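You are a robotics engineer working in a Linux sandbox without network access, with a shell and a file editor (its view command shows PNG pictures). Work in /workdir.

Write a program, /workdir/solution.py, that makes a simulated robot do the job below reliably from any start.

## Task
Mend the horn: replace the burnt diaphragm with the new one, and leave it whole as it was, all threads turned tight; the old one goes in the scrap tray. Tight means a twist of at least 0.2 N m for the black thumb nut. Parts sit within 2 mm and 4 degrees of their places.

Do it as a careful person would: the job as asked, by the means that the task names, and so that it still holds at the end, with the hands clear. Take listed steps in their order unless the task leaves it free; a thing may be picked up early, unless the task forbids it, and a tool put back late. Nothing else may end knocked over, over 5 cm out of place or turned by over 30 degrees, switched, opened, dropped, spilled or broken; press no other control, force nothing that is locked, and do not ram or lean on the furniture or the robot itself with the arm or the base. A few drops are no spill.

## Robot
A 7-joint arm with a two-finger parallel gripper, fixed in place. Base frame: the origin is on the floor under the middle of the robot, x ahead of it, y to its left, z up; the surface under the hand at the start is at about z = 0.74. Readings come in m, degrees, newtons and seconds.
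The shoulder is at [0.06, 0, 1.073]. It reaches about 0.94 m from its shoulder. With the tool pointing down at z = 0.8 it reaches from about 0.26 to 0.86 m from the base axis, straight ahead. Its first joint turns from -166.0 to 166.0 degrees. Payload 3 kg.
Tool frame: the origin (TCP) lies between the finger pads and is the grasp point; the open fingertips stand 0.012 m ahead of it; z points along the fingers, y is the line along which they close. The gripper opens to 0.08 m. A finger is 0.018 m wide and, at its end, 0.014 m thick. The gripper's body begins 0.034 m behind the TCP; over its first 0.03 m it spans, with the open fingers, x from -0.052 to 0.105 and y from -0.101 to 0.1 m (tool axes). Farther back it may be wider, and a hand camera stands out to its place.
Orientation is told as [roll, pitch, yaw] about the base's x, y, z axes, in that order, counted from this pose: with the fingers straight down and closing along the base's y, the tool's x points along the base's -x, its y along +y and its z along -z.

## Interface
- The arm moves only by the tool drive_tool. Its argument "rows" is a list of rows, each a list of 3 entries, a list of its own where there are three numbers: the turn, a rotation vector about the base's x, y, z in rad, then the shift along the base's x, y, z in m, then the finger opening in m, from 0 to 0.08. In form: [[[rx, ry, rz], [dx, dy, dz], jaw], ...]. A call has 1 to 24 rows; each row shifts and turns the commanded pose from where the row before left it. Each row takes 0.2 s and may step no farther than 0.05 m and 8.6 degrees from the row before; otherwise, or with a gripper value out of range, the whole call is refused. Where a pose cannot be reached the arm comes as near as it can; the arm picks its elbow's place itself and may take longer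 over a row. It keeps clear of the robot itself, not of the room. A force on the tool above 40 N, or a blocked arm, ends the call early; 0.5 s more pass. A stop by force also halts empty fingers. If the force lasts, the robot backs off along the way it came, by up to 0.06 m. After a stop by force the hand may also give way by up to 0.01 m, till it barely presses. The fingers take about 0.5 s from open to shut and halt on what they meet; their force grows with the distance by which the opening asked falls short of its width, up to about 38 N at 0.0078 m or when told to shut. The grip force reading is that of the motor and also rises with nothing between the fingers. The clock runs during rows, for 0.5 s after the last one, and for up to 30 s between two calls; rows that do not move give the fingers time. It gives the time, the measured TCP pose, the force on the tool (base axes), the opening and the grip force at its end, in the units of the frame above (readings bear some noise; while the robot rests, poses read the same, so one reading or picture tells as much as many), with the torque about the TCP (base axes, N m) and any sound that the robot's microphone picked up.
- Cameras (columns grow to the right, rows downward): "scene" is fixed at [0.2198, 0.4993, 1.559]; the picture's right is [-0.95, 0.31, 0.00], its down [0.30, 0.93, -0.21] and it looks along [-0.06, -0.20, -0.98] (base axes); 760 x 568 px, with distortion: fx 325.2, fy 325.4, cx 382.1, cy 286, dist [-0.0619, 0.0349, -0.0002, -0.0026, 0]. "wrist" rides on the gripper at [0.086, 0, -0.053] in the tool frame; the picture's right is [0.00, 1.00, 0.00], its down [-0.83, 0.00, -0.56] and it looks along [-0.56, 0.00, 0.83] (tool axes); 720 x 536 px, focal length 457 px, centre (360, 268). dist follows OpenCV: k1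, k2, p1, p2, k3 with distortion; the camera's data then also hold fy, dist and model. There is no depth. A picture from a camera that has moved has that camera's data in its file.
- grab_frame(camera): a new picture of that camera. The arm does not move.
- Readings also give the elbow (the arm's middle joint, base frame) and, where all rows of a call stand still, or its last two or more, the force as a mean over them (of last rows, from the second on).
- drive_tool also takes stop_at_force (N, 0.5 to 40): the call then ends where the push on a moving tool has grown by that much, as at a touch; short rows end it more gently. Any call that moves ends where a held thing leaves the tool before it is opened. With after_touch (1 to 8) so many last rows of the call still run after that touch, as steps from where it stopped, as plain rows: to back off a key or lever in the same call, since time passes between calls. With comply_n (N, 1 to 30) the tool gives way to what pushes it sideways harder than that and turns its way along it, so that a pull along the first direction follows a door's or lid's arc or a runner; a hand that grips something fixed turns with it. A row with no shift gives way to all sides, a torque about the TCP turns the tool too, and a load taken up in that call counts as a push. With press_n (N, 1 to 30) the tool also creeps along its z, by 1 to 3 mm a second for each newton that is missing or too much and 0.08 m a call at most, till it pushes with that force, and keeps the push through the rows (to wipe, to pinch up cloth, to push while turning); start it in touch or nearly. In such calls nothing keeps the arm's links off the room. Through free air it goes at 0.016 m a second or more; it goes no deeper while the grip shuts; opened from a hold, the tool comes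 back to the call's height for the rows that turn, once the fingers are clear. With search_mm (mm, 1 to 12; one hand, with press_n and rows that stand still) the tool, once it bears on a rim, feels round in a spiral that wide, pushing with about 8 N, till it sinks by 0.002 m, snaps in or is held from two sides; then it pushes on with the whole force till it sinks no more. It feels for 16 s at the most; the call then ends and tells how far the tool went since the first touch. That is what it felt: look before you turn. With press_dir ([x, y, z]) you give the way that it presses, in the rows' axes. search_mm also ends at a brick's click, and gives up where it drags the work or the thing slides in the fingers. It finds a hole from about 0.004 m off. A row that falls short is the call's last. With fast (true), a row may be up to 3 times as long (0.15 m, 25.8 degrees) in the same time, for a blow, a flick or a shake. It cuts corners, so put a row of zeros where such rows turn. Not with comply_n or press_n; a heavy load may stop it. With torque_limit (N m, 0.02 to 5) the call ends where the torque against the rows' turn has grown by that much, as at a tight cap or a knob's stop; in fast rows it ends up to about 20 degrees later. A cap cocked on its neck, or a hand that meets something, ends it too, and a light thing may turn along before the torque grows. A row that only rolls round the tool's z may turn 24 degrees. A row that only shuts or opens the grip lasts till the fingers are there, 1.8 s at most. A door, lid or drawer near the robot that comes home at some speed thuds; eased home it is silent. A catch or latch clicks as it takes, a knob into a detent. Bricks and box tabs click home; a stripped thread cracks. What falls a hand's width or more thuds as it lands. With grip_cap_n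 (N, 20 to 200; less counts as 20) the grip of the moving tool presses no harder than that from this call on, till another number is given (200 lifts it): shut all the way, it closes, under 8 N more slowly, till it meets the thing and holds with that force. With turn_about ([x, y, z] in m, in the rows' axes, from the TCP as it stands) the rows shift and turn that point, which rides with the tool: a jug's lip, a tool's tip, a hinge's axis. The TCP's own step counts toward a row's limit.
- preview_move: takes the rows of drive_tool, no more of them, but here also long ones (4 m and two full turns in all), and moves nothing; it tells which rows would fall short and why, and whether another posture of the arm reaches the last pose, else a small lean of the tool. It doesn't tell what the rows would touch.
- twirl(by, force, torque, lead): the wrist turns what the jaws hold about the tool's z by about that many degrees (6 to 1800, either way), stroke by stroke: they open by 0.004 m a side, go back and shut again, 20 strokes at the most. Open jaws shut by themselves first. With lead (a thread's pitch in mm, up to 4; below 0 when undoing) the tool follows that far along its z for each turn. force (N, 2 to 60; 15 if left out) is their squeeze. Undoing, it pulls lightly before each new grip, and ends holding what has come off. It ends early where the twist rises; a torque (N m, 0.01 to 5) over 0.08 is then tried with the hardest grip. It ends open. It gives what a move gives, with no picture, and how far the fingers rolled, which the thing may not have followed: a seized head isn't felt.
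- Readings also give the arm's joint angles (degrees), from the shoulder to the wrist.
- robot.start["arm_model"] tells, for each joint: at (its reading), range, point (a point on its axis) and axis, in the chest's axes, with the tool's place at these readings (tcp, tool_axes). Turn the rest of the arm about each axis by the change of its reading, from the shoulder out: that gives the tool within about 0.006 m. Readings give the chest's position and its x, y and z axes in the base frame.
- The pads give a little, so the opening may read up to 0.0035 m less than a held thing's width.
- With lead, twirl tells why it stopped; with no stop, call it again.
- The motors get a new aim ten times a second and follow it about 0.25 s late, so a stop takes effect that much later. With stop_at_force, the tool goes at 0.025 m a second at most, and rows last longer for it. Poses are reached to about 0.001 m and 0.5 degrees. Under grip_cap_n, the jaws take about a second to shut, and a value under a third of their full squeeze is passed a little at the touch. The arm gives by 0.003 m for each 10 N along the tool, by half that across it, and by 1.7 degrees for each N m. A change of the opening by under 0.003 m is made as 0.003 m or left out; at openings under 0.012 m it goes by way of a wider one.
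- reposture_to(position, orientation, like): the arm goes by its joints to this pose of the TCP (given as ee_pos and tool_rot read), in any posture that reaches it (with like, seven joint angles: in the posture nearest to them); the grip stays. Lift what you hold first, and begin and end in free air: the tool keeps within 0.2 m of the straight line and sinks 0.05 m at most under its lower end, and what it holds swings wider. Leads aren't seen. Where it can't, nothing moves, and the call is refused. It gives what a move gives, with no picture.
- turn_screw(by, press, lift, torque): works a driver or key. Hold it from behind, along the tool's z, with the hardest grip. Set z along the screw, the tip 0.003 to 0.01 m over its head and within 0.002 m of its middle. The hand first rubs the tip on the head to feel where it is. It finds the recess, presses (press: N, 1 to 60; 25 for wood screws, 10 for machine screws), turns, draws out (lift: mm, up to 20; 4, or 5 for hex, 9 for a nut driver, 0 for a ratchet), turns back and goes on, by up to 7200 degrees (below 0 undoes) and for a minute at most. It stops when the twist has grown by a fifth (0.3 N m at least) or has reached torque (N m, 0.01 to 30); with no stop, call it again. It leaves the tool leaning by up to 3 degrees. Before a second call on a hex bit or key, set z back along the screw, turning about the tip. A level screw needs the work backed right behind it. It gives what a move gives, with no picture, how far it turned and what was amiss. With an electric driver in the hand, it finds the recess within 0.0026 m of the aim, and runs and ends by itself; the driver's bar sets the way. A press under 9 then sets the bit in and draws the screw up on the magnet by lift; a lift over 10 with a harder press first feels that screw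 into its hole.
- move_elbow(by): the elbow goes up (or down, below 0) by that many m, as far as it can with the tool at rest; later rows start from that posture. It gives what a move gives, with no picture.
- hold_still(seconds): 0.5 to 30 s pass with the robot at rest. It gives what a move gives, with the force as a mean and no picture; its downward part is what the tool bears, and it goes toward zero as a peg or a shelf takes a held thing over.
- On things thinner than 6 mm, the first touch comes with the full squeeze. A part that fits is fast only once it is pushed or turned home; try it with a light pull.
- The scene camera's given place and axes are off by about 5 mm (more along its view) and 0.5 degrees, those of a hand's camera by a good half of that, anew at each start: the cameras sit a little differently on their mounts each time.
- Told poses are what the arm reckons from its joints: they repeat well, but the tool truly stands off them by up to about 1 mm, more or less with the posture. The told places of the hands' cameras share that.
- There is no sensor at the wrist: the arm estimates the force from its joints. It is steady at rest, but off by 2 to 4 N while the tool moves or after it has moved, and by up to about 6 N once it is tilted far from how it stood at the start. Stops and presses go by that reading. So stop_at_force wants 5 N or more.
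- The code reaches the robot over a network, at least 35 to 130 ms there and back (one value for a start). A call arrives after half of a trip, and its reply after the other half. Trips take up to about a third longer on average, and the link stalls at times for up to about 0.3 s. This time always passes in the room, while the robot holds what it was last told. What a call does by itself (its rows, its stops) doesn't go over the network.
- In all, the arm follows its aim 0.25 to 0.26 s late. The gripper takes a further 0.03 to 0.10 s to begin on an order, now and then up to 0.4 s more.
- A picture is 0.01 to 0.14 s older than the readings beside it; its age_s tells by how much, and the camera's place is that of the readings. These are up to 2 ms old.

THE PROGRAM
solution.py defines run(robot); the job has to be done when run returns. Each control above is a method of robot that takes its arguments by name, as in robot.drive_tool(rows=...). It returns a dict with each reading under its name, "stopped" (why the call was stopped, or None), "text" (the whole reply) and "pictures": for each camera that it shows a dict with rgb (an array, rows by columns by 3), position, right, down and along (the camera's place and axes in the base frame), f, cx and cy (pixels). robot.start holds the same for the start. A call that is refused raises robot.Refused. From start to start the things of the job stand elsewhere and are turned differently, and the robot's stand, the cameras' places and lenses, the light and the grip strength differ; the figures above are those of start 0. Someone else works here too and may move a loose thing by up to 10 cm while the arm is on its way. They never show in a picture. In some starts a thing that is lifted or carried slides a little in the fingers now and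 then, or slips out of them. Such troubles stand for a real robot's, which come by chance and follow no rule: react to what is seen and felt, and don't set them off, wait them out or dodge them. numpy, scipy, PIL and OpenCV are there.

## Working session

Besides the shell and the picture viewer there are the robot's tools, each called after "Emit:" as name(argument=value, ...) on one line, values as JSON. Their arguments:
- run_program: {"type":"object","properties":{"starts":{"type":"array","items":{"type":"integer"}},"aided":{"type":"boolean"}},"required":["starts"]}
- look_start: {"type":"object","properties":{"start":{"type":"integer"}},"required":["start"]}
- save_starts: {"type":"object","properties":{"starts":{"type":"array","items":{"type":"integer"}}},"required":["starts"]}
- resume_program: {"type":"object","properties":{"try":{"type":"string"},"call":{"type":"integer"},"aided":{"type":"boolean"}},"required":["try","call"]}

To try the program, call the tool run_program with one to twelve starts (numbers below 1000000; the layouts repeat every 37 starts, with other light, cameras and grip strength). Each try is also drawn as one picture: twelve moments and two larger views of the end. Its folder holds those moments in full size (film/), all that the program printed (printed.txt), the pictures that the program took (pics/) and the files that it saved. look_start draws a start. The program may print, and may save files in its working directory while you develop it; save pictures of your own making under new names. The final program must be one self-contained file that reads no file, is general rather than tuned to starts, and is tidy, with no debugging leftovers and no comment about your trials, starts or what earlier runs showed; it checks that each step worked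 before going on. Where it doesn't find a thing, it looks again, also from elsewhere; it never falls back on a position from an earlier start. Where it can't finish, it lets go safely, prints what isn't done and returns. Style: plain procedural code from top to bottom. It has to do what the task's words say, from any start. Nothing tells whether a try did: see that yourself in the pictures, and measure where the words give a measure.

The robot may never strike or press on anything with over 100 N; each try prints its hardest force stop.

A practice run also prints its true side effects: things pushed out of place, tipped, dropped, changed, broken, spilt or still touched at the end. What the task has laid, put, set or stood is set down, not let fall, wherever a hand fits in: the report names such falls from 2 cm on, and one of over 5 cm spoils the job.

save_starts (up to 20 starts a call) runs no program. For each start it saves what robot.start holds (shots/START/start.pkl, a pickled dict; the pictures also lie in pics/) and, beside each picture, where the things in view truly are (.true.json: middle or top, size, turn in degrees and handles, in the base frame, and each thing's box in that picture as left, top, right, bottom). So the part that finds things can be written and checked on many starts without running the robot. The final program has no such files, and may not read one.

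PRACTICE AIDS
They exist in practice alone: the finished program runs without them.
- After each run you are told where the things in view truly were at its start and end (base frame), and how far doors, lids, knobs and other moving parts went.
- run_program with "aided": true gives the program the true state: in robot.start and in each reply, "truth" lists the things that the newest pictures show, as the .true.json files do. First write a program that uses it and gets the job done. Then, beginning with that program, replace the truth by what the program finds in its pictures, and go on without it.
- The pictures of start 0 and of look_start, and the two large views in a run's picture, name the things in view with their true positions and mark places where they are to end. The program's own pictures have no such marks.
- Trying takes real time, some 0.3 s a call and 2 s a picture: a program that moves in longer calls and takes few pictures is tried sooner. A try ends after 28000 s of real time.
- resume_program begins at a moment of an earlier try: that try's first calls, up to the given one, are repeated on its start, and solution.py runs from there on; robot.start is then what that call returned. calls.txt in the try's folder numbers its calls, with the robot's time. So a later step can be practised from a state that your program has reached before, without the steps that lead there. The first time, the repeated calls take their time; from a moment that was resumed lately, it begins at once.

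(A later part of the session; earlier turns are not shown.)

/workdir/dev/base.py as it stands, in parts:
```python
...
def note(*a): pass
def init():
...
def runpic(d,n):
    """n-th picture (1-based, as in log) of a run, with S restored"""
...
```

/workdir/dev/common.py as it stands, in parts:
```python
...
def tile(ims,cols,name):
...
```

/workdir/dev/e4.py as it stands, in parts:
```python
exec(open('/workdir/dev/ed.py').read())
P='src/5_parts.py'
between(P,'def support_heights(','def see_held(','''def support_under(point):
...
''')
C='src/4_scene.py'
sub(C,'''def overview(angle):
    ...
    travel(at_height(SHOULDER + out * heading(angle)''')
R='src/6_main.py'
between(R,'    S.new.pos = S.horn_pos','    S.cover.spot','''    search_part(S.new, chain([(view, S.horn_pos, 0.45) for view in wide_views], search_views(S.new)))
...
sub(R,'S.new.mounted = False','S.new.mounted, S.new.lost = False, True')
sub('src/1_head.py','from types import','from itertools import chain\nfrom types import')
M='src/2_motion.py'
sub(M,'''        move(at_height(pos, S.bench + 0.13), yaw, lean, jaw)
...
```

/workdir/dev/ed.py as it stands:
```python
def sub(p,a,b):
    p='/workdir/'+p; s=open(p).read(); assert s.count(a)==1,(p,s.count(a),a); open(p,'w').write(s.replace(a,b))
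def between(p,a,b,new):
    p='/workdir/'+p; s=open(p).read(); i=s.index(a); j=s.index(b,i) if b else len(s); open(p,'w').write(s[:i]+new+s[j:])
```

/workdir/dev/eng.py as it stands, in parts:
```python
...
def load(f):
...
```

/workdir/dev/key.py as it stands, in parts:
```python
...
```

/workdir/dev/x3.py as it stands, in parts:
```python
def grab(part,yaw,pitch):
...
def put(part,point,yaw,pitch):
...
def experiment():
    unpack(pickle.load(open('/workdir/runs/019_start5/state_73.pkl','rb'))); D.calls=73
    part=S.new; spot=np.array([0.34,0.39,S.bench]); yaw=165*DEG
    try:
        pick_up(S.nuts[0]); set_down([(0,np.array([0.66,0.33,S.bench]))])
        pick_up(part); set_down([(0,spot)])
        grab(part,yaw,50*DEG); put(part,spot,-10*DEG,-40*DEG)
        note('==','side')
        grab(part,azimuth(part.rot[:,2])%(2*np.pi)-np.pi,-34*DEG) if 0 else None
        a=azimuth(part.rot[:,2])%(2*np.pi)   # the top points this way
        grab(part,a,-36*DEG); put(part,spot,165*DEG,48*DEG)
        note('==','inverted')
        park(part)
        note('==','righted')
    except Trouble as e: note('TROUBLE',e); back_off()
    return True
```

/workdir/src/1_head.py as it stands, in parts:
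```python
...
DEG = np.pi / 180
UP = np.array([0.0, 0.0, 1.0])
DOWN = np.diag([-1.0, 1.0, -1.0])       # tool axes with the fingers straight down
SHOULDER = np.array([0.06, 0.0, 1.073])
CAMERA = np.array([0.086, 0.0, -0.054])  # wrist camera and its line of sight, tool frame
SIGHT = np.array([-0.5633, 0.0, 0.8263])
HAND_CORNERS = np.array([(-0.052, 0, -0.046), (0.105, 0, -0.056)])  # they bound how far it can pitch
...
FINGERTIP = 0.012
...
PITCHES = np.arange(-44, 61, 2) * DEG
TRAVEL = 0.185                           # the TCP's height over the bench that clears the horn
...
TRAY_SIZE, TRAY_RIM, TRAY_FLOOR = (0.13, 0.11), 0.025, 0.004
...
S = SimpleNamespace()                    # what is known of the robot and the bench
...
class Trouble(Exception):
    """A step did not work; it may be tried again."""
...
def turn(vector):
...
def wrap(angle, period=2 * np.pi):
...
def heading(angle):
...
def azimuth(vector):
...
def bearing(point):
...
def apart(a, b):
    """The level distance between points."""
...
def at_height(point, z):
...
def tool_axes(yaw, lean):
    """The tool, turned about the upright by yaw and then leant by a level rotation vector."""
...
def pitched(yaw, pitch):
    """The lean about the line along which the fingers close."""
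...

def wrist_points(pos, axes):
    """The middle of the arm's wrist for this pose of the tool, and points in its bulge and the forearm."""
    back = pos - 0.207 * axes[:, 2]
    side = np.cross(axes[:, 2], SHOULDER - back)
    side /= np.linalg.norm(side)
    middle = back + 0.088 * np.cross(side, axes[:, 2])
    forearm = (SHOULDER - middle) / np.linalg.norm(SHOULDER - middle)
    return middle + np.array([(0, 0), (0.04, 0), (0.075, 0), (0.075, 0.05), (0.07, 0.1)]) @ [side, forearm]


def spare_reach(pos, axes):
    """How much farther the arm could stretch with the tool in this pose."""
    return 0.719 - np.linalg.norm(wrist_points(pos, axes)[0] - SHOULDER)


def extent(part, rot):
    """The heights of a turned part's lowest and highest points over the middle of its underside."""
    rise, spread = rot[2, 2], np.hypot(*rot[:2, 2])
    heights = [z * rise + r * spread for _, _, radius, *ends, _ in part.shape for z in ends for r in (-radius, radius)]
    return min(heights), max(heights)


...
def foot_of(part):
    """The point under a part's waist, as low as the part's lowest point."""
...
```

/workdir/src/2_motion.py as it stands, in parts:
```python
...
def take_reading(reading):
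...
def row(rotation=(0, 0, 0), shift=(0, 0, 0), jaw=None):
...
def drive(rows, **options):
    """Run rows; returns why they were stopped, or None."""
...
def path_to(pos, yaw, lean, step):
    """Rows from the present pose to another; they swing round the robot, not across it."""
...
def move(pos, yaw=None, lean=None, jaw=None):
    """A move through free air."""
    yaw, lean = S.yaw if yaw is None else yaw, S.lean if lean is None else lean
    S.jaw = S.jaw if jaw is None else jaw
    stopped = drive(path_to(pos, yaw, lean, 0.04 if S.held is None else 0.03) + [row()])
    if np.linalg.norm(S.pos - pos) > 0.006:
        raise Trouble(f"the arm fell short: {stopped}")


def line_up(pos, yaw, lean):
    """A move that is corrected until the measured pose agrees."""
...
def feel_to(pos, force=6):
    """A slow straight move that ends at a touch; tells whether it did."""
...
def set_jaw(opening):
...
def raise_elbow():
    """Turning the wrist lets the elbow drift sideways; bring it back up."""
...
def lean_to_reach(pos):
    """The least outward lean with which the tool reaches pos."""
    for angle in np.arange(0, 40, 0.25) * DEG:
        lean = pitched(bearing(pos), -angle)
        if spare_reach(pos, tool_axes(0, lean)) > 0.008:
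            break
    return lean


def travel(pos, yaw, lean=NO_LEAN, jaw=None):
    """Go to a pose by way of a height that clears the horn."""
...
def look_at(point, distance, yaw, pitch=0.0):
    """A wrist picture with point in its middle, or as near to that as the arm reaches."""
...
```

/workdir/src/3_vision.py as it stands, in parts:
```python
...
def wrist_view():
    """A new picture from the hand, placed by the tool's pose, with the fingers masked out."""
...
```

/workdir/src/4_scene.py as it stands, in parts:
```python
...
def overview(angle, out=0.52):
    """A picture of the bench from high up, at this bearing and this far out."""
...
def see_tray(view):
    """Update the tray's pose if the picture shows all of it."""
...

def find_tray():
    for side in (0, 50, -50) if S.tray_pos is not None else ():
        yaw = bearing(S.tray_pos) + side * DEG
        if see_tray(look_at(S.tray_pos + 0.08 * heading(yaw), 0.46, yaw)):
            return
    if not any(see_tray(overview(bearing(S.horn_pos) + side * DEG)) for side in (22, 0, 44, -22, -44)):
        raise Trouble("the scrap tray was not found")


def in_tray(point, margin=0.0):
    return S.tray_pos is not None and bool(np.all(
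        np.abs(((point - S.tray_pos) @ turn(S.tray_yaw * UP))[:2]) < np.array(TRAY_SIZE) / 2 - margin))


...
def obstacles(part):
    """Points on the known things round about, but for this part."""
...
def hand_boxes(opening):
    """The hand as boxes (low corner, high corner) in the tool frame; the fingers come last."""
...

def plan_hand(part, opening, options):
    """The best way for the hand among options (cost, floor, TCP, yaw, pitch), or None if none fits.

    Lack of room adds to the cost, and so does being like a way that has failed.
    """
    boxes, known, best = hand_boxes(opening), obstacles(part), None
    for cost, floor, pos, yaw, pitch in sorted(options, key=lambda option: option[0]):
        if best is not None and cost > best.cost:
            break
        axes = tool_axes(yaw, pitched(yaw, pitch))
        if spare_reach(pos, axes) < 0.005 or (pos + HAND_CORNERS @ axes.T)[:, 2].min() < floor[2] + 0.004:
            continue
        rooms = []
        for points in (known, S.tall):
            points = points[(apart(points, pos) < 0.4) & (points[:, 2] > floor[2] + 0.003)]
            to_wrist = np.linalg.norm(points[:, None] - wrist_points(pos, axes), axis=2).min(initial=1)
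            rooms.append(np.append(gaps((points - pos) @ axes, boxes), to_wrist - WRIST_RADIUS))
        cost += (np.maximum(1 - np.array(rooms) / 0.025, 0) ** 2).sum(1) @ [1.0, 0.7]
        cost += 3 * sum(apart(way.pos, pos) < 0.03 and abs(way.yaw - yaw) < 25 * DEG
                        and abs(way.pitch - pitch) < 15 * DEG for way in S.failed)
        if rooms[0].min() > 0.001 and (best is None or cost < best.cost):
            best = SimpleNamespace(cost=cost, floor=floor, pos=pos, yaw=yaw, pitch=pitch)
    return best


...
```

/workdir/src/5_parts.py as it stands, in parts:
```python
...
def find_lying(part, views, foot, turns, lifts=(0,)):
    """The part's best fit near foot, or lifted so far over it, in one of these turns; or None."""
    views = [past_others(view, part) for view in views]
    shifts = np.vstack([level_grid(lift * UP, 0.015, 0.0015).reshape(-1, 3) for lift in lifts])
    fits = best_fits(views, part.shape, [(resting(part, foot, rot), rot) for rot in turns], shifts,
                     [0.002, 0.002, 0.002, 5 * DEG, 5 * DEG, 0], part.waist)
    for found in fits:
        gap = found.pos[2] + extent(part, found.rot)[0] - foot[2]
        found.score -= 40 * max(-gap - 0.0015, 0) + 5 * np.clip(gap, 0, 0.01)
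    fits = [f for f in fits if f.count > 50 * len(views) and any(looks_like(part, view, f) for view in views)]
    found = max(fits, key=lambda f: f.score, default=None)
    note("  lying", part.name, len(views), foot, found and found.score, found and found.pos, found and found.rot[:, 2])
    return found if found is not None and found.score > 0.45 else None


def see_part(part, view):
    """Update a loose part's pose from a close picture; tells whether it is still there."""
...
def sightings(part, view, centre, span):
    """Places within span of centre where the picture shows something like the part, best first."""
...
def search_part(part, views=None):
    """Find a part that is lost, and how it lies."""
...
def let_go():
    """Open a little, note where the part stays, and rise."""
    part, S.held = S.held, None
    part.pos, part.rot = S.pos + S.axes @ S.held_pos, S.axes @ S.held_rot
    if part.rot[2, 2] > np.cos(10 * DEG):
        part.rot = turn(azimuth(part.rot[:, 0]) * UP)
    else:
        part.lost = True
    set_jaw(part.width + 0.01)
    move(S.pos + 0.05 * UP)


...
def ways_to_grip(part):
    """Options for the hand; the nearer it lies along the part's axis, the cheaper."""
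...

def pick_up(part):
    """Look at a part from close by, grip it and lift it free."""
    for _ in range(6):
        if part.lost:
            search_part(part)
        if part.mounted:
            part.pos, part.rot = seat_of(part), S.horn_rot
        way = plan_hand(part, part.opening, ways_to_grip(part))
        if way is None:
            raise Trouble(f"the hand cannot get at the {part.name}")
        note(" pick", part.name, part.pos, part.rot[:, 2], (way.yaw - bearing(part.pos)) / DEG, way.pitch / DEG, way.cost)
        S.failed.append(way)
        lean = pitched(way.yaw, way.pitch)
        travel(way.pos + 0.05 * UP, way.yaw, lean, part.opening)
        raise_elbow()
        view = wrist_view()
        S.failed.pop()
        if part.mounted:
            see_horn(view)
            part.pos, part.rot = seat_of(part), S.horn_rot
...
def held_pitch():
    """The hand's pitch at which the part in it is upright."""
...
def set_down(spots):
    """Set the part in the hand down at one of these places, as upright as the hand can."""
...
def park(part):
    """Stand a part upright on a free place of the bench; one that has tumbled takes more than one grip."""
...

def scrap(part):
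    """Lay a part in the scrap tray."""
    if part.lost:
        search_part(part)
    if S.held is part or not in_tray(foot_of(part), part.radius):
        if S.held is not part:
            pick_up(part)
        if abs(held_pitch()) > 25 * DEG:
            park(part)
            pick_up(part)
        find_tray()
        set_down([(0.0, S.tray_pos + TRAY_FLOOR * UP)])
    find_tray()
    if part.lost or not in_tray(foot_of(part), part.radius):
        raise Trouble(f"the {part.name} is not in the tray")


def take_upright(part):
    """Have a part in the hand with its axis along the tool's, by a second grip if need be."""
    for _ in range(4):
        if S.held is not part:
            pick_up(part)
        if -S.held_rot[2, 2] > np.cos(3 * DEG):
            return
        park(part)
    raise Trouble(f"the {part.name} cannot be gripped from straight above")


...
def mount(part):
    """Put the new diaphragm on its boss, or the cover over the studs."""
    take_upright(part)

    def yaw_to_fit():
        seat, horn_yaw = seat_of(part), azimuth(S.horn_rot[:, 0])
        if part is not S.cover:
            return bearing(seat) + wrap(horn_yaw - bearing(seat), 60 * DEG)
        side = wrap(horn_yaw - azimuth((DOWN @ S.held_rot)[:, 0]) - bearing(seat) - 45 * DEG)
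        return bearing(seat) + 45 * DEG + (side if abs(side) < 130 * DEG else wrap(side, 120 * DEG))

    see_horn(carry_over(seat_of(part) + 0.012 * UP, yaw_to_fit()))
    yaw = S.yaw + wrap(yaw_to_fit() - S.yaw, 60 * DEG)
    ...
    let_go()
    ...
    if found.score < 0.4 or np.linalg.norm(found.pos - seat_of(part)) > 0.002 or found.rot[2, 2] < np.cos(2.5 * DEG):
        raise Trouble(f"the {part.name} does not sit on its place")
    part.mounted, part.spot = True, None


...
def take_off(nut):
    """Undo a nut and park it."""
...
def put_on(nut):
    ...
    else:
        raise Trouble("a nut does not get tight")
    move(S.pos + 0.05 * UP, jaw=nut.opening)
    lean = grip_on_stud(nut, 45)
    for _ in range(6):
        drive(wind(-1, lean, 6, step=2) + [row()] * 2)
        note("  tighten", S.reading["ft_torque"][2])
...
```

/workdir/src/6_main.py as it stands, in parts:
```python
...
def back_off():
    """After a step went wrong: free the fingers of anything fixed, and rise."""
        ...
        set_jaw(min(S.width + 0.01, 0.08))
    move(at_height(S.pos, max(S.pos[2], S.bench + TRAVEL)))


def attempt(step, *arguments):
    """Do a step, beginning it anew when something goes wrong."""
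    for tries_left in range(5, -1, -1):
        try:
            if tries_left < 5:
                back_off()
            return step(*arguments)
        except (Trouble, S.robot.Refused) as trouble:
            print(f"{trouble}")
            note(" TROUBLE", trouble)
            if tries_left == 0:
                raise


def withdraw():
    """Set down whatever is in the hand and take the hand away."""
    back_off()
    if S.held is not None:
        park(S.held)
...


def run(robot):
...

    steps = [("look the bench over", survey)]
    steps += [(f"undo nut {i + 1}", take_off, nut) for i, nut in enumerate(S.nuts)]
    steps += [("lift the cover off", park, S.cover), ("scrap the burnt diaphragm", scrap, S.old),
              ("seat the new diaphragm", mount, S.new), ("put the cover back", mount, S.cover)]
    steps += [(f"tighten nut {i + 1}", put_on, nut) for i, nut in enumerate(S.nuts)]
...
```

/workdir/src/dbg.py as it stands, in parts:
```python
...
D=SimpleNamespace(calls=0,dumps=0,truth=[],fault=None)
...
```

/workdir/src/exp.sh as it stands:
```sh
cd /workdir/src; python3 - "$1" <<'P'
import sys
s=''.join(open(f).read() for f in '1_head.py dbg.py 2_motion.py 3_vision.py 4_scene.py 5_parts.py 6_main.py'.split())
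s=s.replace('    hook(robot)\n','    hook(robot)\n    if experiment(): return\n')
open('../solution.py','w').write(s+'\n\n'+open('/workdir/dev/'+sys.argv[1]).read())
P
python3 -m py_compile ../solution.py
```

```bash
cd /workdir; cat > dev/e5.py <<'E'
exec(open('/workdir/dev/ed.py').read())
H='src/1_head.py'
between(H,'def wrist_points(','def extent(','''def arm_at(pos, axes):
    """The arm for this pose of the tool, with its elbow up: how much farther it could stretch, how far
    its wrist bends down, the roll of its last joint, and points inside its wrist and forearm."""
    back = middle = pos - 0.207 * axes[:, 2]
    for _ in range(3):
        line = middle - SHOULDER
        length, left = np.linalg.norm(line), heading(azimuth(line) + 90 * DEG)
        dip = np.arccos(min((FOREARM ** 2 + length ** 2 - UPPER_ARM ** 2) / (2 * FOREARM * length), 1)) + 12 * DEG
        forearm = (np.cos(dip) * line + np.sin(dip) * np.cross(left, line)) / length
        across = np.cross(forearm, axes[:, 2])
        axle = across / np.copysign(np.linalg.norm(across), across @ left)
        middle = back + 0.088 * np.cross(axle, axes[:, 2])
    return SimpleNamespace(
        spare=UPPER_ARM + FOREARM - np.linalg.norm(middle - SHOULDER), bend=np.arcsin(across @ left),
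        roll=np.arctan2(axle @ axes[:, 0], axle @ axes[:, 1]),
        points=middle + np.array([(0, 0), (0.04, 0), (0.075, 0), (0.075, -0.05), (0.07, -0.1)]) @ [axle, forearm])


''')
sub(H,'''CAMERA = np''','''UPPER_ARM, FOREARM = 0.3265, 0.3925
CAMERA = np''')
M='src/2_motion.py'
sub(M,'spare_reach(pos, tool_axes(0, lean))','arm_at(pos, tool_axes(0, lean)).spare')
sub(M,'spare_reach(pos, axes)','arm_at(pos, axes).spare')
sub(M,'''    stopped = drive(path_to(pos, yaw, lean, 0.04 if S.held is None else 0.03) + [row()])
''','''    step = 0.04 if S.held is None else 0.03
    for _ in range(int(abs(yaw - S.yaw) / (100 * DEG))):
        rows = path_to(pos, yaw, lean, step)
        drive(rows[:int(len(rows) * 80 * DEG / max(abs(yaw - S.yaw), 80 * DEG))] + [row()])
        raise_elbow()
    stopped = drive(path_to(pos, yaw, lean, step) + [row()])
''')
C='src/4_scene.py'
sub(C,'''        if spare_reach(pos, axes) < 0.005 or (pos + HAND_CORNERS @ axes.T)[:, 2].min() < floor[2] + 0.004:
            continue
''','''        if (pos + HAND_CORNERS @ axes.T)[:, 2].min() < floor[2] + 0.004:
            continue
        arm, plain_roll = arm_at(pos, axes), bearing(pos) - yaw
        if arm.spare < 0.005 or not -195 * DEG < plain_roll + wrap(arm.roll - plain_roll) < 100 * DEG:
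            continue
''')
sub(C,'wrist_points(pos, axes)','arm.points')
sub(C,'''@ [1.0, 0.7]
''','''@ [1.0, 0.7] + 8 * max(-arm.bend, 0)
''')
R='src/6_main.py'
sub(R,'''    move(at_height(S.pos, max(S.pos[2], S.bench + TRAVEL)))
''','''    drive(path_to(at_height(S.pos, max(S.pos[2], S.bench + TRAVEL)), S.yaw, S.lean, 0.03) + [row()])
    raise_elbow()
    if abs(S.reading["joint angles"][2]) > 45:
        drive([row(shift=0.04 * UP)] * 4)
        yaw = bearing(S.pos) / DEG
        pos = at_height(SHOULDER + 0.55 * heading(yaw * DEG), S.bench + 0.4)
        take_reading(S.robot.reposture_to(position=list(pos), orientation=[0, 0, yaw], like=[yaw, 0, 0, 110, 0, 70, 0]))
''')
E
python3 dev/e5.py; cd dev; cat > t9.py <<'E'
exec(open('base.py').read())
import re
rows=[]
for f in glob.glob('../runs/02*/log.txt')+glob.glob('../runs/017_start2*/log.txt')+glob.glob('../runs/019*/log.txt'):
  for l in open(f):
    m=re.search(r' p(\[.*?\]) r(\[.*?\]).* J(\[.*?\])',l)
    if m:
        p,r,J=[np.array(eval(x)) for x in m.groups()]
        if abs(J[2])<12:
            a=arm_at(p,Rotation.from_euler('xyz',r,degrees=True).as_matrix()@DOWN); rows.append((a.bend/DEG,J[5],a.roll/DEG,J[6],J[4],a.spare,J[3]))
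rows=np.array(rows); print(len(rows)); print(np.percentile(wrap(rows[:,2]-rows[:,3],360),[0,5,50,95,100])); print(np.percentile(wrap(rows[:,2]+rows[:,3],360),[0,5,50,95,100]))
print(rows[::60].round(3))
E
python3 t9.py
```

```text
783
[-14.44    -6.8794  -1.9739   3.1414  13.0541]
[-161.7863  -88.7092  -15.8532   93.5849  159.2459]
[[  19.545   19.     -10.046   -8.      -2.       0.331  142.   ]
 [ -28.55   -28.       0.394   -2.       2.       0.371  149.   ]
 [  69.845   69.      -9.474   -6.      -7.       0.024   56.   ]
 [  68.689   68.     -44.913  -41.     -11.       0.012   48.   ]
 [  60.354   60.     -45.266  -40.      -9.       0.042   66.   ]
 [  53.875   72.     -44.953  -42.     -35.       0.158  104.   ]
 [  64.902   64.      45.217   43.       5.       0.024   56.   ]
 [  57.431   57.      -1.94    -1.      -1.       0.089   84.   ]
 [  60.61    60.      26.594   25.       1.       0.387  152.   ]
 [  56.329   56.      -9.707  -10.       0.       0.065   76.   ]
 [  25.727   26.      -9.883   -2.     -11.       0.233  122.   ]
 [  51.847   52.    -135.249 -129.     -10.       0.093   85.   ]
 [  46.176   46.      -0.039    0.       0.       0.151  102.   ]
 [  51.719  113.      27.176   29.      24.      -0.      22.   ]]
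```

```bash
cd /workdir; python3 - <<'E'
exec(open('/workdir/dev/ed.py').read())
between('dev/x3.py','    part=S.new;','        note(\'==\',\'inverted\')','''    part=S.new; spot=np.array([0.20,0.43,S.bench]); yaw=165*DEG
    try:
        pick_up(S.nuts[0]); set_down([(0,np.array([0.66,0.33,S.bench]))])
        pick_up(part); set_down([(0,spot)])
        grab(part,yaw,50*DEG); put(part,spot,yaw,-40*DEG)
        note('==','side')
        grab(part,yaw,54*DEG); put(part,spot,yaw,-32*DEG)
''')
E
sh src/exp.sh x3.py
```

```text
(no output)
```

Emit:
resume_program(try="019_start5", call=73, aided=true)

```text
start 5: the program ran to its end; ended at 440 s after 174 calls; force stops 0; side effects: hd diaphragm is still touched; picture: runs/022_start5/film.png
truly, at the start (base frame, m): horn driver middle [0.536, 0.451, 0.801], turned 51.0 degrees; diaphragm middle [0.754, 0.504, 0.749], turned 65.0 degrees; driver cover middle [0.536, 0.451, 0.854], turned 51.0 degrees; black thumb nut middle [0.5, 0.479, 0.862], turned 51.0 degrees; black thumb nut middle [0.529, 0.405, 0.862], turned 51.0 degrees; black thumb nut middle [0.578, 0.468, 0.862], turned 51.0 degrees; scrap tray top [0.33, 0.55, 0.744], turned 0.0 degrees
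truly, at the end (base frame, m): horn driver middle [0.538, 0.451, 0.801], turned 51.0 degrees; diaphragm middle [0.233, 0.521, 1.137], turned -102.0 degrees; driver cover middle [0.538, 0.451, 0.854], turned 51.0 degrees; black thumb nut middle [0.502, 0.48, 0.862], turned 51.0 degrees; black thumb nut middle [0.53, 0.405, 0.862], turned 51.0 degrees; black thumb nut middle [0.66, 0.33, 0.748], turned 165.0 degrees; scrap tray top [0.33, 0.55, 0.744], turned 0.0 degrees; scrap tray middle [0.33, 0.55, 0.752], turned 0.0 degrees; blue plug middle [0.074, 0.538, 0.747], turned 0.0 degrees; test speaker middle [0.05, 0.685, 0.786], turned 0.0 degrees; blue plug middle [0.026, 0.538, 0.747], turned 0.0 degrees
```

```bash
cd /workdir; python3 dev/key.py 022_start5 55 999 v | cut -c1-130
```

```text
61   held new 0.7425 145 [2.2365,0.1419,16.9846] [-24.2498,-0.1352,-51.9108] -0.002174
64   touch True [-0.3501,-0.1757,0.2647]
69   see new 0.8543 214 [0.1999,0.429,0.74] True
80   see new 0.9769 159 [0.1997,0.429,0.7398] True
81 SEEN True
95   held new 0.7777 116 [-8.683,-0.0715,15.8024] [44.4311,-0.1048,-36.1756] 0.0009802
98 TOUCH True [0.9682,-0.0305,-0.3625] -90.1
105   lying new 1 [0.2032,0.4316,0.7399] 0.8732 [0.2066,0.4281,0.7695] [-0.9619,0.2734,-0.0049]
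106   lying new 1 [0.4272,0.2536,0.7399] 0.5121 [0.4167,0.2717,0.7687] [0.0906,-0.9938,-0.064]
107   lying new 1 [0.0512,0.3476,0.7399] None None None
108   lying new 1 [0.1912,0.4256,0.7399] 0.8732 [0.2066,0.4281,0.7695] [-0.9619,0.2734,-0.0049]
109   lying new 1 [0.0532,0.4816,0.7399] None None None
110   lying new 1 [0.2852,0.5176,0.7439] None None None
111   lying new 1 [0.4939,0.4489,0.8539] None None None
112   lying new 1 [0.5639,0.4509,0.8539] None None None
113   lying new 1 [0.5219,0.4329,0.8539] None None None
114   lying new 1 [0.5279,0.4489,0.8539] None None None
124   lying new 3 [0.2008,0.4298,0.7399] 0.7881 [0.1951,0.4315,0.7688] [0.964,-0.2657,-0.0033]
125 RESULT [0.1951,0.4315,0.7688] [0.964,-0.2657,-0.0033]
126 == side
135   lying new 1 [0.2009,0.4299,0.7398] 0.6114 [0.1949,0.4305,0.7713] [0.9635,-0.2665,0.025]
136 SEEN True
146   held new 0.9704 72 [0.0639,0.08,0.1282] [34.5771,-0.4275,45.6843] -0.004697
149 TOUCH True [-0.1432,0.2668,-0.1589] -174.2
156   lying new 1 [0.1993,0.4524,0.7399] 0.9118 [0.1987,0.4344,0.7405] [-0.0313,-0.0341,0.9989]
157   lying new 1 [0.4333,0.2524,0.7399] 0.5433 [0.4352,0.2536,0.7688] [0.1248,0.9921,-0.0117]
158   lying new 1 [0.1993,0.4344,0.7399] 0.9078 [0.1985,0.4339,0.7415] [-0.0266,-0.0266,0.9993]
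159   lying new 1 [0.0513,0.3484,0.7399] None None None
160   lying new 1 [0.2853,0.5164,0.7439] None None None
161   lying new 1 [0.0533,0.4924,0.7399] None None None
162   lying new 1 [0.4879,0.4549,0.8539] None None None
163   lying new 1 [0.5619,0.4489,0.8539] None None None
164   lying new 1 [0.5379,0.4369,0.8539] None None None
165   lying new 1 [0.5819,0.4609,0.8539] None None None
175   lying new 3 [0.1985,0.4342,0.7399] 0.9208 [0.1973,0.4312,0.7583] [0.0056,-0.0052,-1.0]
176 RESULT [0.1973,0.4312,0.7583] [0.0056,-0.0052,-1.0]
177 == inverted
179  pick new [0.1973,0.4312,0.7583] [0.0056,-0.0052,-1.0] 59.99 50 2.948
186   lying new 1 [0.1973,0.4312,0.7402] 0.7613 [0.1971,0.431,0.7576] [-0.0521,0.0686,-0.9963]
200  set down new [0.2077,0.4391,0.7399] 60 -40 84.78 -0.007803
205   held new 0.7378 108 [5.4819,0.0757,4.0173] [-46.6115,-0.1808,33.3188] -0.002259
209   touch True [-0.2324,0.3179,-0.1024]
216   lying new 1 [0.2117,0.4526,0.7399] 0.8006 [0.213,0.437,0.7688] [-0.6655,0.7464,-0.0014]
217   lying new 1 [0.4417,0.2546,0.7399] 0.6668 [0.4248,0.2722,0.7681] [0.0401,-0.9976,-0.0566]
218   lying new 1 [0.0517,0.3486,0.7399] None None None
219   lying new 1 [0.1897,0.4346,0.7399] 0.4628 [0.2087,0.4323,0.7687] [-0.7257,0.6871,-0.0367]
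220   lying new 1 [0.2857,0.5166,0.7439] None None None
221   lying new 1 [0.0537,0.4866,0.7399] None None None
222   lying new 1 [0.4919,0.4389,0.8539] None None None
223   lying new 1 [0.4979,0.4809,0.8539] None None None
224   lying new 1 [0.5699,0.4329,0.8539] None None None
225   lying new 1 [0.5199,0.4289,0.8539] None None None
235   lying new 3 [0.209,0.4415,0.7399] 0.8852 [0.2131,0.4368,0.7694] [-0.6657,0.7462,0.0003]
236  pick new [0.2131,0.4368,0.7694] [-0.6657,0.7462,0.0003] 61.05 60 1.067
243   lying new 1 [0.2091,0.4413,0.7404] 0.7769 [0.2129,0.4367,0.7679] [-0.6651,0.7467,-0.0131]
253  set down new [0.2077,0.4391,0.7399] -60 -30.95 0 -4.369
263   held new 0.8398 141 [5.086,-1.1818,11.4206] [-30.7552,0.0052,-48.3417] 0.009962
265 TROUBLE the arm fell short: None
```

```bash
cd /workdir; python3 dev/show.py 022_start5 250 275 j | grep -v "T horn" | cut -c1-170; cd dev; python3 - <<'E'
exec(open('base.py').read())
import re
L=open('../runs/022_start5/log.txt').read().split('\n')
def picno(line): 
    for l in L[line::-1]:
        m=re.search(r'PIC (\d+)',l)
        if m: return int(m.group(1))
ims=[]
for ln in (124,135,146,175,186,205):
    v=runpic('022_start5',picno(ln-1)); ims.append(cv2.resize(v.rgb[:,:,::-1],(500,372)))
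tile(ims,3,'a.png')
E
```

```text
250 d2 t412.1 p[0.2051,0.4453,0.7687] r[-0.4,59.8,131.4] F[-2.9,-1.4,-3.4] w0.0758 g0 J[72,44,15,107,-46,86,-14]
251 d3 t413.8 p[0.2052,0.4452,0.7685] r[-0.4,59.8,131.4] F[-2.8,-1.4,-3.4] w0.0566 g50 J[72,44,15,107,-46,86,-14]
252 d3 f15} t415.0 p[0.2053,0.4454,0.7794] r[-0.3,59.8,131.5] F[-0.4,-0.4,-3.4] w0.0566 g51 J[72,43,15,108,-46,87,-14]
253 set down new diaphragm [0.2077,0.4391,0.7399] -60 -30.95 0 -4.369
254 d6 t417.1 p[0.2046,0.4454,0.9254] r[-0.4,59.8,131.4] F[-1.0,-2.8,-3.2] w0.0566 g51 J[70,25,18,113,-42,96,-23]
255 d12 t420.1 p[0.2063,0.4406,0.9253] r[-35.9,-5.7,60.2] F[-0.2,-1.5,-2.6] w0.0566 g52 J[67,5,14,136,-44,57,55]
256 d8 t422.3 p[0.2062,0.4397,0.9241] r[-0.1,-30.8,11.2] F[-0.3,-1.4,-2.1] w0.0566 g51 J[63,-1,12,147,-56,33,112]
257 d3 t425.5 p[0.2073,0.4388,0.8702] r[0.2,-31.1,11.2] F[-0.4,-0.3,-2.6] w0.0566 g51 J[-27,-24,105,150,-29,12,98]
258 elbow t426.7 p[0.2077,0.4388,0.8703] r[0.2,-31.1,11.1] F[-0.4,-0.2,-3.6] w0.0566 g51 J[-38,-15,113,148,-50,18,113]
259 d18 f9} t430.9 p[0.2076,0.4388,0.8015] r[0.1,-31.1,11.2] F[-0.9,-1.3,-2.0] w0.0566 g51 J[-46,-33,123,147,-39,4,112]
260 elbow t432.0 p[0.2076,0.4389,0.8017] r[0.2,-31.1,11.2] F[-0.2,-1.3,-1.8] w0.0566 g51 J[-49,-31,125,145,-48,6,119]
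261 PIC 26 held new diaphragm
263 held new diaphragm 0.8398 141 [5.086,-1.1818,11.4206] [-30.7552,0.0052,-48.3417] 0.009962
264 d2 t432.9 p[0.2063,0.4402,0.7888] r[0.0,-31.8,11.3] F[-0.1,-1.4,-2.2] w0.0566 g51 J[-49,-34,126,145,-46,4,120]
265 TROUBLE the arm fell short: None
266 d6 t434.7 p[0.2061,0.4391,0.9244] r[-0.4,-32.0,11.6] F[0.5,-1.8,-3.8] w0.0566 g50 J[-5,-18,83,151,-30,21,95]
267 elbow t436.1 p[0.206,0.4395,0.9247] r[-0.4,-32.0,11.6] F[-0.4,-0.8,-3.8] w0.0566 g52 J[6,-5,69,148,-52,30,110]
268 d4 t437.6 p[0.2061,0.44,1.085] r[-0.4,-32.0,11.6] F[-1.1,-0.8,-3.6] w0.0566 g51 J[35,-27,42,144,-15,44,74]
269 
```

View /workdir/view/a.png

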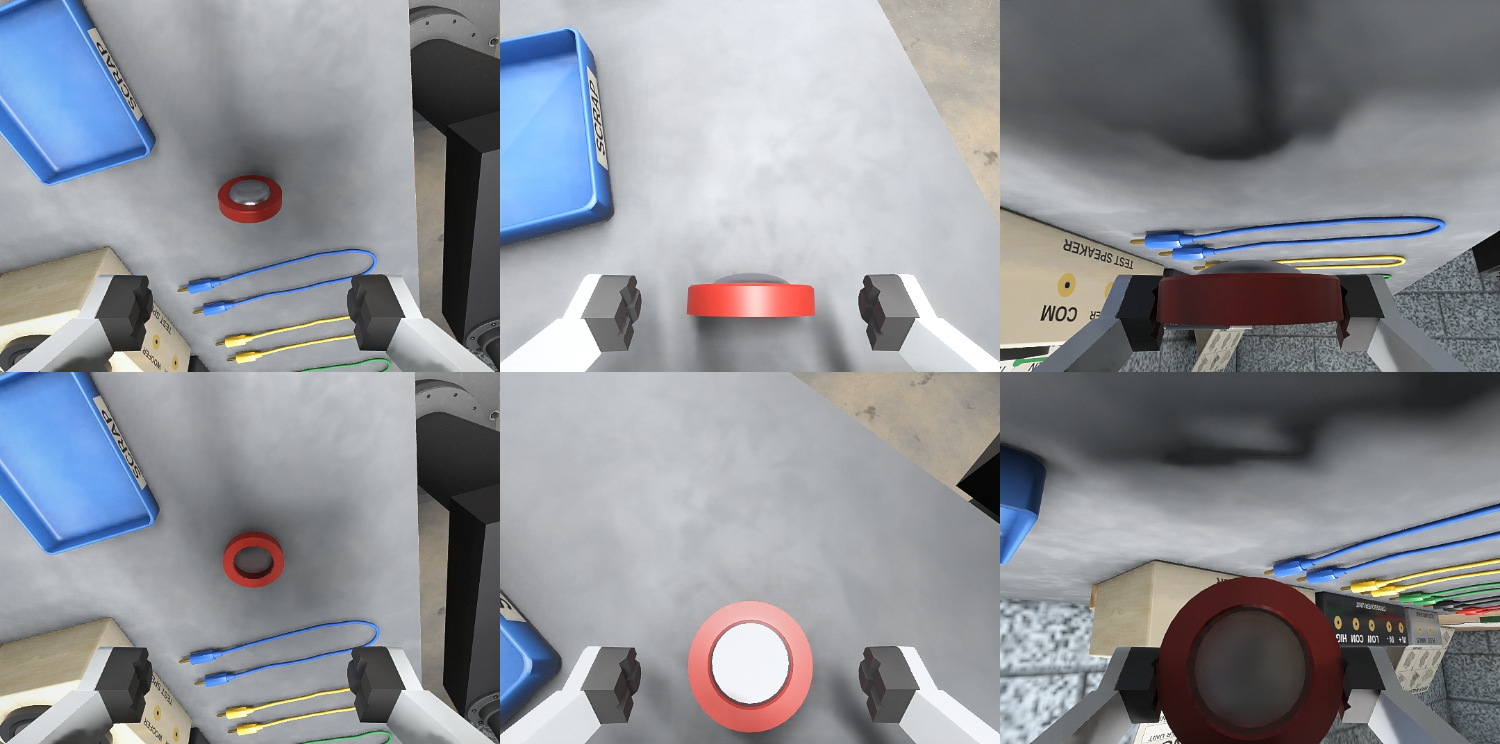

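```bash
cd /workdir; cat > dev/e6.py <<'E'
exec(open('/workdir/dev/ed.py').read())
C='src/4_scene.py'
sub(C,'''        if arm.spare < 0.005 or not -195 * DEG < plain_roll + wrap(arm.roll - plain_roll) < 100 * DEG:
            continue
''','''        if (arm.spare < 0.004 or arm.bend < 3 * DEG < abs(pitch)
                or not -195 * DEG < plain_roll + wrap(arm.roll - plain_roll) < 100 * DEG):
            continue
''')
sub(C,' + 8 * max(-arm.bend, 0)','')
P='src/5_parts.py'
sub(P,'+ 5 * np.clip(gap, 0, 0.01)','+ 15 * np.clip(gap - 0.001, 0, 0.006)')
sub(P,'''def pick_up(part):''','''def ways_to_draw(part):
    """Options for the shut fingers to press on the near side of a part's top."""
    foot = foot_of(part)
    for inside in (0.007, 0.004, 0.002):
        touch = at_height(foot, part.pos[2] + part.shape[0][4]) - (part.radius - inside) * heading(bearing(foot))
        for yaw in bearing(foot) + np.arange(-90, 201, 10) * DEG:
            for pitch in PITCHES[np.abs(PITCHES) > 10 * DEG]:
                corner = tool_axes(yaw, pitched(yaw, pitch)) @ [-0.009 * np.sign(pitch), 0, FINGERTIP]
                yield abs(pitch) - 100 * inside, foot, touch - corner, yaw, pitch


def draw_nearer(part):
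    """Draw a part that is out of the hand's reach towards the robot with the fingertips."""
    way = plan_hand(part, 0.0, ways_to_draw(part))
    if way is None:
        raise Trouble(f"the hand cannot get at the {part.name}")
    note(" draw", part.name, part.pos, (way.yaw - bearing(part.pos)) / DEG, way.pitch / DEG, way.cost)
    S.failed.append(way)
    lean, before = pitched(way.yaw, way.pitch), part.pos
    travel(way.pos + 0.04 * UP, way.yaw, lean, 0.06)
    part.lost = not see_part(part, wrist_view())
    if part.lost or apart(part.pos, before) > 0.006:
        S.failed.pop()
        return
    pos = way.pos + part.pos - before
    set_jaw(0.0)
    line_up(pos + 0.012 * UP, way.yaw, lean)
    if not feel_to(pos - 0.004 * UP, 5) or S.pos[2] > pos[2] + 0.004:
        raise Trouble(f"the fingertips did not reach the {part.name}")
    note("  touch", (S.pos - pos) * 1e3)
    drive([row(shift=-0.005 * heading(bearing(pos)))] * 10, stop_at_force=15)
    part.pos, part.lost = part.pos + at_height(S.pos - pos, 0), True
    move(S.pos + 0.03 * UP)


def pick_up(part):''')
sub(P,'''        if way is None:
            raise Trouble(f"the hand cannot get at the {part.name}")
        note(" pick"''','''        if way is None:
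            draw_nearer(part)
            continue
        note(" pick"''')
E
python3 dev/e6.py; cd dev; cat > t10.py <<'E'
exec(open('base.py').read())
rng=np.random.default_rng(0); res=[]
for s in range(37):
    init(); T={}
    for f in glob.glob(f'../shots/{s}/pics/*.true.json'):
        for t in json.load(open(f))['things']: T.setdefault(t['name'],t)
    S.horn_pos=at_height(T['horn driver']['centre'],0.74); S.horn_rot=turn((T['horn driver']['yaw']+90)*DEG*UP)
    for p in S.parts: p.mounted=False
    S.tall=np.zeros((0,3)); p0=at_height(T['diaphragm']['centre'],0.74); out=[]
    for k in range(9):
        S.new.pos=p0+(k>0)*rng.uniform(0.05,0.1)*heading(k*45*DEG+rng.uniform(0,0.7))
        if apart(S.new.pos,S.horn_pos)<0.12: continue
        t=time.time(); w=plan_hand(S.new,0.076,ways_to_grip(S.new)); kind='g'
        if w is None: w=plan_hand(S.new,0,ways_to_draw(S.new)); kind='d' if w else 'X'
        res.append((k>0,kind))
        if kind!='g' or k==0: out.append('%s%.3f'%(kind,apart(S.new.pos,SHOULDER))+('(%d,%d,%.1f)'%(round((w.yaw-bearing(w.floor))/DEG),round(w.pitch/DEG),w.cost) if w else '')+(' %.1fs'%(time.time()-t) if time.time()-t>3 else ''))
    print(s,*out)
import collections; print(collections.Counter(res))
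E
python3 t10.py
```

```text
0 g0.792(10,0,0.0) d0.883(0,-26,-0.2)
1 g0.753(10,0,0.0)
2 g0.570(10,0,0.0)
3 g0.591(10,0,0.0)
4 g0.717(140,0,0.1)
5 g0.858(20,-22,0.8) d0.895(30,-38,0.3) d0.892(20,-32,-0.1) X0.930
6 g0.794(10,0,0.0)
7 g0.749(10,0,0.0)
8 g0.828(10,-10,0.5) d0.834(70,-38,0.4) d0.894(0,-30,-0.2)
9 g0.844(10,-16,0.6) X0.930 d0.901(-10,-36,-0.1) X0.938
10 g0.833(10,-12,0.5) d0.899(-10,-34,-0.1)
11 g0.766(30,0,0.1)
12 g0.798(10,-2,0.3)
13 g0.825(10,-10,0.5) d0.873(20,-24,-0.3) d0.887(20,-30,-0.2)
14 g0.803(10,-4,0.4)
15 g0.839(30,-16,0.8) d0.884(40,-36,0.7) d0.900(0,-34,-0.1) d0.904(10,-38,0.3)
16 g0.411(10,0,0.0)
17 g0.518(10,0,0.0)
18 g0.709(10,0,0.0)
19 g0.589(10,0,0.0)
20 g0.635(10,0,0.0)
21 g0.687(10,0,0.0)
22 g0.852(10,-18,0.7) X0.918 d0.854(60,-38,0.8) d0.913(170,50,0.2) X0.948
23 g0.830(10,-10,0.5) d0.897(20,-36,-0.1) d0.899(-10,-34,-0.1)
24 g0.799(10,-2,0.3)
25 g0.801(10,-2,0.3) d0.883(10,-26,-0.2)
26 g0.711(10,0,0.0)
27 g0.566(20,0,0.0)
28 g0.868(10,-26,0.8) d0.905(0,-38,-0.0) d0.897(0,-32,-0.1) X0.932
29 g0.842(30,-18,0.7) d0.899(30,-38,1.3) X0.879 d0.901(20,-38,0.1)
30 g0.527(10,0,0.0)
31 g0.842(20,-16,0.6) X0.911 d0.882(40,-36,0.2) d0.843(70,-38,1.1) d0.892(-10,-30,-0.2)
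32 g0.704(10,0,0.0)
33 g0.704(100,0,0.1)
34 g0.698(10,0,0.0)
35 g0.779(10,0,0.0)
36 g0.713(40,0,0.0)
Counter({(True, 'g'): 248, (False, 'g'): 37, (True, 'd'): 24, (True, 'X'): 8})
```

```bash
cd /workdir; cat > dev/e7.py <<'E'
exec(open('/workdir/dev/ed.py').read())
C='src/4_scene.py'
sub(C,'def plan_hand(part, opening, options):','def plan_hand(part, opening, options, sweep=None):')
sub(C,'''    Lack of room adds to the cost, and so does being like a way that has failed.
    """
    boxes, known, best = hand_boxes(opening), obstacles(part), None
''','''    Lack of room adds to the cost, and so does being like a way that has failed. With sweep, the
    hand needs room to move by that much as well.
    """
    boxes, known, best = hand_boxes(opening), obstacles(part), None
    if sweep is not None:
        known = np.vstack([known - share * sweep for share in (0, 0.33, 0.67, 1)])
''')
between(C,'def find_tray(','def in_tray(','''def find_tray():
    """Look for the tray where it was, then all round; returns the picture that shows it."""
    yaws = [] if S.tray_pos is None else [bearing(S.tray_pos) + side * DEG for side in (0, 50, -50)]
    for view in chain((look_at(S.tray_pos + 0.08 * heading(yaw), 0.46, yaw) for yaw in yaws),
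                      (overview(bearing(S.horn_pos) + side * DEG) for side in (22, 0, 44, -22, -44))):
        if see_tray(view):
            return view
    raise Trouble("the scrap tray was not found")


''')
P='src/5_parts.py'
between(P,'def draw_nearer(','def pick_up(','''def draw_out(part):
    """With the fingertips, draw a part that cannot be gripped to where it can."""
    start, choices = part.pos, []
    for side in np.array([0, 40, -40, 80, -80]) * DEG:
        shift = -0.055 * heading(bearing(start) + side)
        part.pos = start + shift
        grip = plan_hand(part, part.opening, ways_to_grip(part))
        if grip is not None and apart(part.pos, S.horn_pos) > 0.09 + part.radius:
            choices.append((grip.cost + abs(side), shift))
    part.pos = start
    for _, shift in sorted(choices, key=lambda choice: choice[0]):
        way = plan_hand(part, 0.0, ways_to_draw(part), shift)
        if way is not None:
            break
    else:
        part.lost = True
        raise Trouble(f"the hand cannot get at the {part.name}")
    note(" draw", part.name, part.pos, shift, (way.yaw - bearing(part.pos)) / DEG, way.pitch / DEG, way.cost)
    S.failed.append(way)
    lean = pitched(way.yaw, way.pitch)
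    travel(way.pos + 0.04 * UP, way.yaw, lean, 0.06)
    part.lost = not see_part(part, wrist_view())
    if not part.lost and apart(part.pos, start) < 0.006:
        pos = way.pos + part.pos - start
        set_jaw(0.0)
        line_up(pos + 0.012 * UP, way.yaw, lean)
        if not feel_to(pos - 0.004 * UP, 5) or S.pos[2] > pos[2] + 0.004:
            raise Trouble(f"the fingertips did not come down on the {part.name}")
        note("  touch", (S.pos - pos) * 1e3)
        drive([row(shift=shift / 11)] * 11, stop_at_force=15)
        part.pos, part.lost = part.pos + at_height(S.pos - pos, 0), True
        move(S.pos + 0.03 * UP)
    S.failed.pop()


''')
sub(P,'draw_nearer(part)','draw_out(part)')
between(P,'def scrap(','def take_upright(','''def scrap(part):
    """Lay a part in the scrap tray, unless it is there, and see that it lies inside."""
    if part.lost:
        search_part(part)
    if part.mounted or S.held is part or not in_tray(foot_of(part), 0.01):
        if S.held is not part:
            pick_up(part)
        if abs(held_pitch()) > 25 * DEG:
            park(part)
            pick_up(part)
        find_tray()
        set_down([(0.0, S.tray_pos + TRAY_FLOOR * UP)])
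    view = find_tray()
    part.lost = not any(in_tray(place, 0.01) for place in sightings(part, view, S.tray_pos, 0.09))
    if part.lost:
        raise Trouble(f"the {part.name} is not in the tray")


''')
sub(P,'''        raise Trouble(f"the {part.name} does not sit on its place")''','''        part.lost = True
        raise Trouble(f"the {part.name} does not sit on its place")''')
sub(P,'''        raise Trouble("a nut does not get tight")''','''        move(S.pos + 0.05 * UP, jaw=nut.opening)
        take_off(nut)
        nut.lost = True
        raise Trouble("a nut did not get tight")''')
R='src/6_main.py'
between(R,'def attempt(','def withdraw(','''def attempt(step, *arguments):
    """Do a step, beginning it anew when something goes wrong; every third time with a new grip."""
    for failures in range(9):
        try:
            if failures:
                back_off()
            if failures % 3 == 2 and S.held is not None:
                part = S.held
                park(part)
                part.lost = True
            return step(*arguments)
        except (Trouble, S.robot.Refused) as trouble:
            print(f"Setback: {trouble}.")
            note(" TROUBLE", trouble)
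    raise Trouble("a step keeps failing")


''')
sub(R,'''enumerate(S.nuts)]
    try:''','''enumerate(S.nuts)]
    steps += [("see that the burnt diaphragm is still in the tray", scrap, S.old)]
    try:''')
E
python3 dev/e7.py; sh src/build.sh; cat > dev/x4.py <<'E'
def experiment():
    rng=np.random.default_rng(int(abs(S.pos.sum()*1e4+S.robot.start['pictures']['wrist']['rgb'].sum()))); D.left=5; D.last=None
    def fault(kw):
        rows=kw['rows']
        if S.held is None or len(kw)>1 or len(rows)<4 or D.left<=0 or abs(held_pitch())>40*DEG: return kw
        if any(r[2]>0 for r in rows) or sum(np.linalg.norm(r[1]) for r in rows)<0.04: return kw
        if rng.random()>(0.16 if S.held in S.nuts else 0.25): return kw
        k=rng.integers(1,len(rows)-1); D.left-=1
        rows=[list(r) for r in rows[:min(k+2,22)]]
        for r in rows[k:]: r[2]=S.held.width+0.012
        note(' FAULT',S.held.name,k,len(kw['rows']))
        return dict(rows=rows+[row(jaw=S.held.width+0.012),row(jaw=0.0)])
    D.fault=fault
    return False
E
```

```text
(no output)
```

Emit:
run_program(starts=[8,15,13,4], aided=true)

```text
start 8: the program ran to its end; ended at 1067 s after 481 calls; force stops 0; side effects: none; picture: runs/023_start8/film.png
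truly, at the start (base frame, m): horn driver middle [0.563, 0.575, 0.801], turned 19.0 degrees; diaphragm middle [0.734, 0.481, 0.749], turned -79.0 degrees; driver cover middle [0.563, 0.575, 0.854], turned 19.0 degrees; black thumb nut middle [0.547, 0.618, 0.862], turned 19.0 degrees; black thumb nut middle [0.533, 0.54, 0.862], turned 19.0 degrees; black thumb nut middle [0.608, 0.566, 0.862], turned 19.0 degrees; scrap tray top [0.28, 0.65, 0.744], turned 0.0 degrees
truly, at the end (base frame, m): horn driver middle [0.563, 0.576, 0.801], turned 19.0 degrees; driver cover middle [0.563, 0.577, 0.854], turned 19.0 degrees; black thumb nut middle [0.548, 0.62, 0.862], turned 119.0 degrees; burnt diaphragm middle [0.279, 0.651, 0.753], turned -78.0 degrees; scrap tray top [0.28, 0.65, 0.744], turned 0.0 degrees; scrap tray middle [0.28, 0.65, 0.752], turned 0.0 degrees; blue plug middle [0.024, 0.638, 0.747], turned 0.0 degrees; horn driver leaflet middle [0.361, 0.869, 0.873], turned 10.0 degrees; blue lead middle [0.0, 0.514, 0.743]; test speaker middle [0.0, 0.785, 0.786], turned 0.0 degrees
The horn is mended.

start 15: the program ran to its end; ended at 1089 s after 486 calls; force stops 0; side effects: none; picture: runs/023_start15/film.png
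truly, at the start (base frame, m): horn driver middle [0.59, 0.536, 0.801], turned -1.0 degrees; diaphragm middle [0.753, 0.473, 0.749], turned 18.0 degrees; driver cover middle [0.59, 0.536, 0.854], turned -1.0 degrees; black thumb nut middle [0.591, 0.582, 0.862], turned -1.0 degrees; black thumb nut middle [0.55, 0.514, 0.862], turned -1.0 degrees; black thumb nut middle [0.629, 0.512, 0.862], turned -1.0 degrees; scrap tray top [0.38, 0.55, 0.744], turned 0.0 degrees; blue plug middle [0.076, 0.538, 0.747], turned 0.0 degrees; blue plug middle [0.124, 0.538, 0.747], turned 0.0 degrees; test speaker middle [0.1, 0.685, 0.786], turned 0.0 degrees; yellow plug middle [-0.006, 0.539, 0.747], turned 0.0 degrees; blue lead middle [0.1, 0.414, 0.743]; crossover unit middle [-0.165, 0.685, 0.777], turned 0.0 degrees
truly, at the end (base frame, m): horn driver middle [0.59, 0.536, 0.801], turned -1.0 degrees; driver cover middle [0.591, 0.536, 0.854], turned -2.0 degrees; black thumb nut middle [0.591, 0.582, 0.862], turned 139.0 degrees; black thumb nut middle [0.55, 0.514, 0.862], turned -165.0 degrees; black thumb nut middle [0.63, 0.512, 0.862], turned -128.0 degrees; burnt diaphragm middle [0.379, 0.552, 0.753], turned 154.0 degrees; scrap tray top [0.38, 0.55, 0.744], turned 0.0 degrees; scrap tray middle [0.38, 0.55, 0.752], turned 0.0 degrees; blue plug middle [0.124, 0.538, 0.747], turned 0.0 degrees; blue lead middle [0.1, 0.414, 0.743]; horn driver leaflet middle [0.475, 0.771, 0.873], turned -1.0 degrees; blue plug middle [0.076, 0.538, 0.747], turned 0.0 degrees; test speaker middle [0.1, 0.685, 0.786], turned 0.0 degrees
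The horn is mended.

start 13: the program ran to its end; ended at 1030 s after 483 calls; force stops 0; side effects: none; picture: runs/023_start13/film.png
truly, at the start (base frame, m): horn driver middle [0.486, 0.496, 0.801], turned 31.0 degrees; diaphragm middle [0.695, 0.527, 0.749], turned 41.0 degrees; driver cover middle [0.486, 0.496, 0.854], turned 31.0 degrees; black thumb nut middle [0.462, 0.535, 0.862], turned 31.0 degrees; black thumb nut middle [0.463, 0.456, 0.862], turned 31.0 degrees; black thumb nut middle [0.532, 0.497, 0.862], turned 31.0 degrees; scrap tray top [0.28, 0.65, 0.744], turned 0.0 degrees
truly, at the end (base frame, m): horn driver middle [0.485, 0.496, 0.801], turned 31.0 degrees; driver cover middle [0.486, 0.496, 0.854], turned 31.0 degrees; black thumb nut middle [0.462, 0.536, 0.862], turned 171.0 degrees; black thumb nut middle [0.463, 0.456, 0.862], turned -175.0 degrees; black thumb nut middle [0.531, 0.497, 0.862], turned 173.0 degrees; burnt diaphragm middle [0.28, 0.652, 0.753], turned 162.0 degrees; scrap tray top [0.28, 0.651, 0.744], turned 0.0 degrees; scrap tray middle [0.28, 0.651, 0.752], turned 0.0 degrees; blue plug middle [0.024, 0.638, 0.747], turned 0.0 degrees; blue lead middle [0.0, 0.514, 0.743]; blue plug middle [-0.024, 0.638, 0.747], turned 0.0 degrees; test speaker middle [0.0, 0.785, 0.786], turned 0.0 degrees
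The horn is mended.

start 4: the program ran to its end; ended at 995 s after 464 calls; force stops 0; side effects: none; picture: runs/023_start4/film.png
truly, at the start (base frame, m): horn driver middle [0.46, 0.395, 0.801], turned 0.0 degrees; diaphragm middle [0.6, 0.472, 0.749], turned 27.0 degrees; driver cover middle [0.46, 0.394, 0.854], turned 0.0 degrees; black thumb nut middle [0.46, 0.441, 0.862], turned 0.0 degrees; black thumb nut middle [0.42, 0.371, 0.862], turned 0.0 degrees; black thumb nut middle [0.5, 0.372, 0.862], turned 0.0 degrees; scrap tray top [0.28, 0.5, 0.744], turned 0.0 degrees
truly, at the end (base frame, m): horn driver middle [0.463, 0.395, 0.801], turned -2.0 degrees; driver cover middle [0.462, 0.396, 0.854], turned -2.0 degrees; black thumb nut middle [0.464, 0.441, 0.862], turned 146.0 degrees; black thumb nut middle [0.422, 0.373, 0.862], turned 136.0 degrees; black thumb nut middle [0.501, 0.37, 0.862], turned -21.0 degrees; burnt diaphragm middle [0.279, 0.502, 0.753], turned -28.0 degrees; scrap tray top [0.28, 0.5, 0.744], turned 0.0 degrees; scrap tray middle [0.28, 0.5, 0.752], turned 0.0 degrees; blue plug middle [0.024, 0.488, 0.747], turned 0.0 degrees; blue lead middle [0.0, 0.364, 0.743]; test speaker middle [0.0, 0.635, 0.786], turned 0.0 degrees; horn driver leaflet middle [0.441, 0.719, 0.873], turned -8.0 degrees
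The horn is mended.
```

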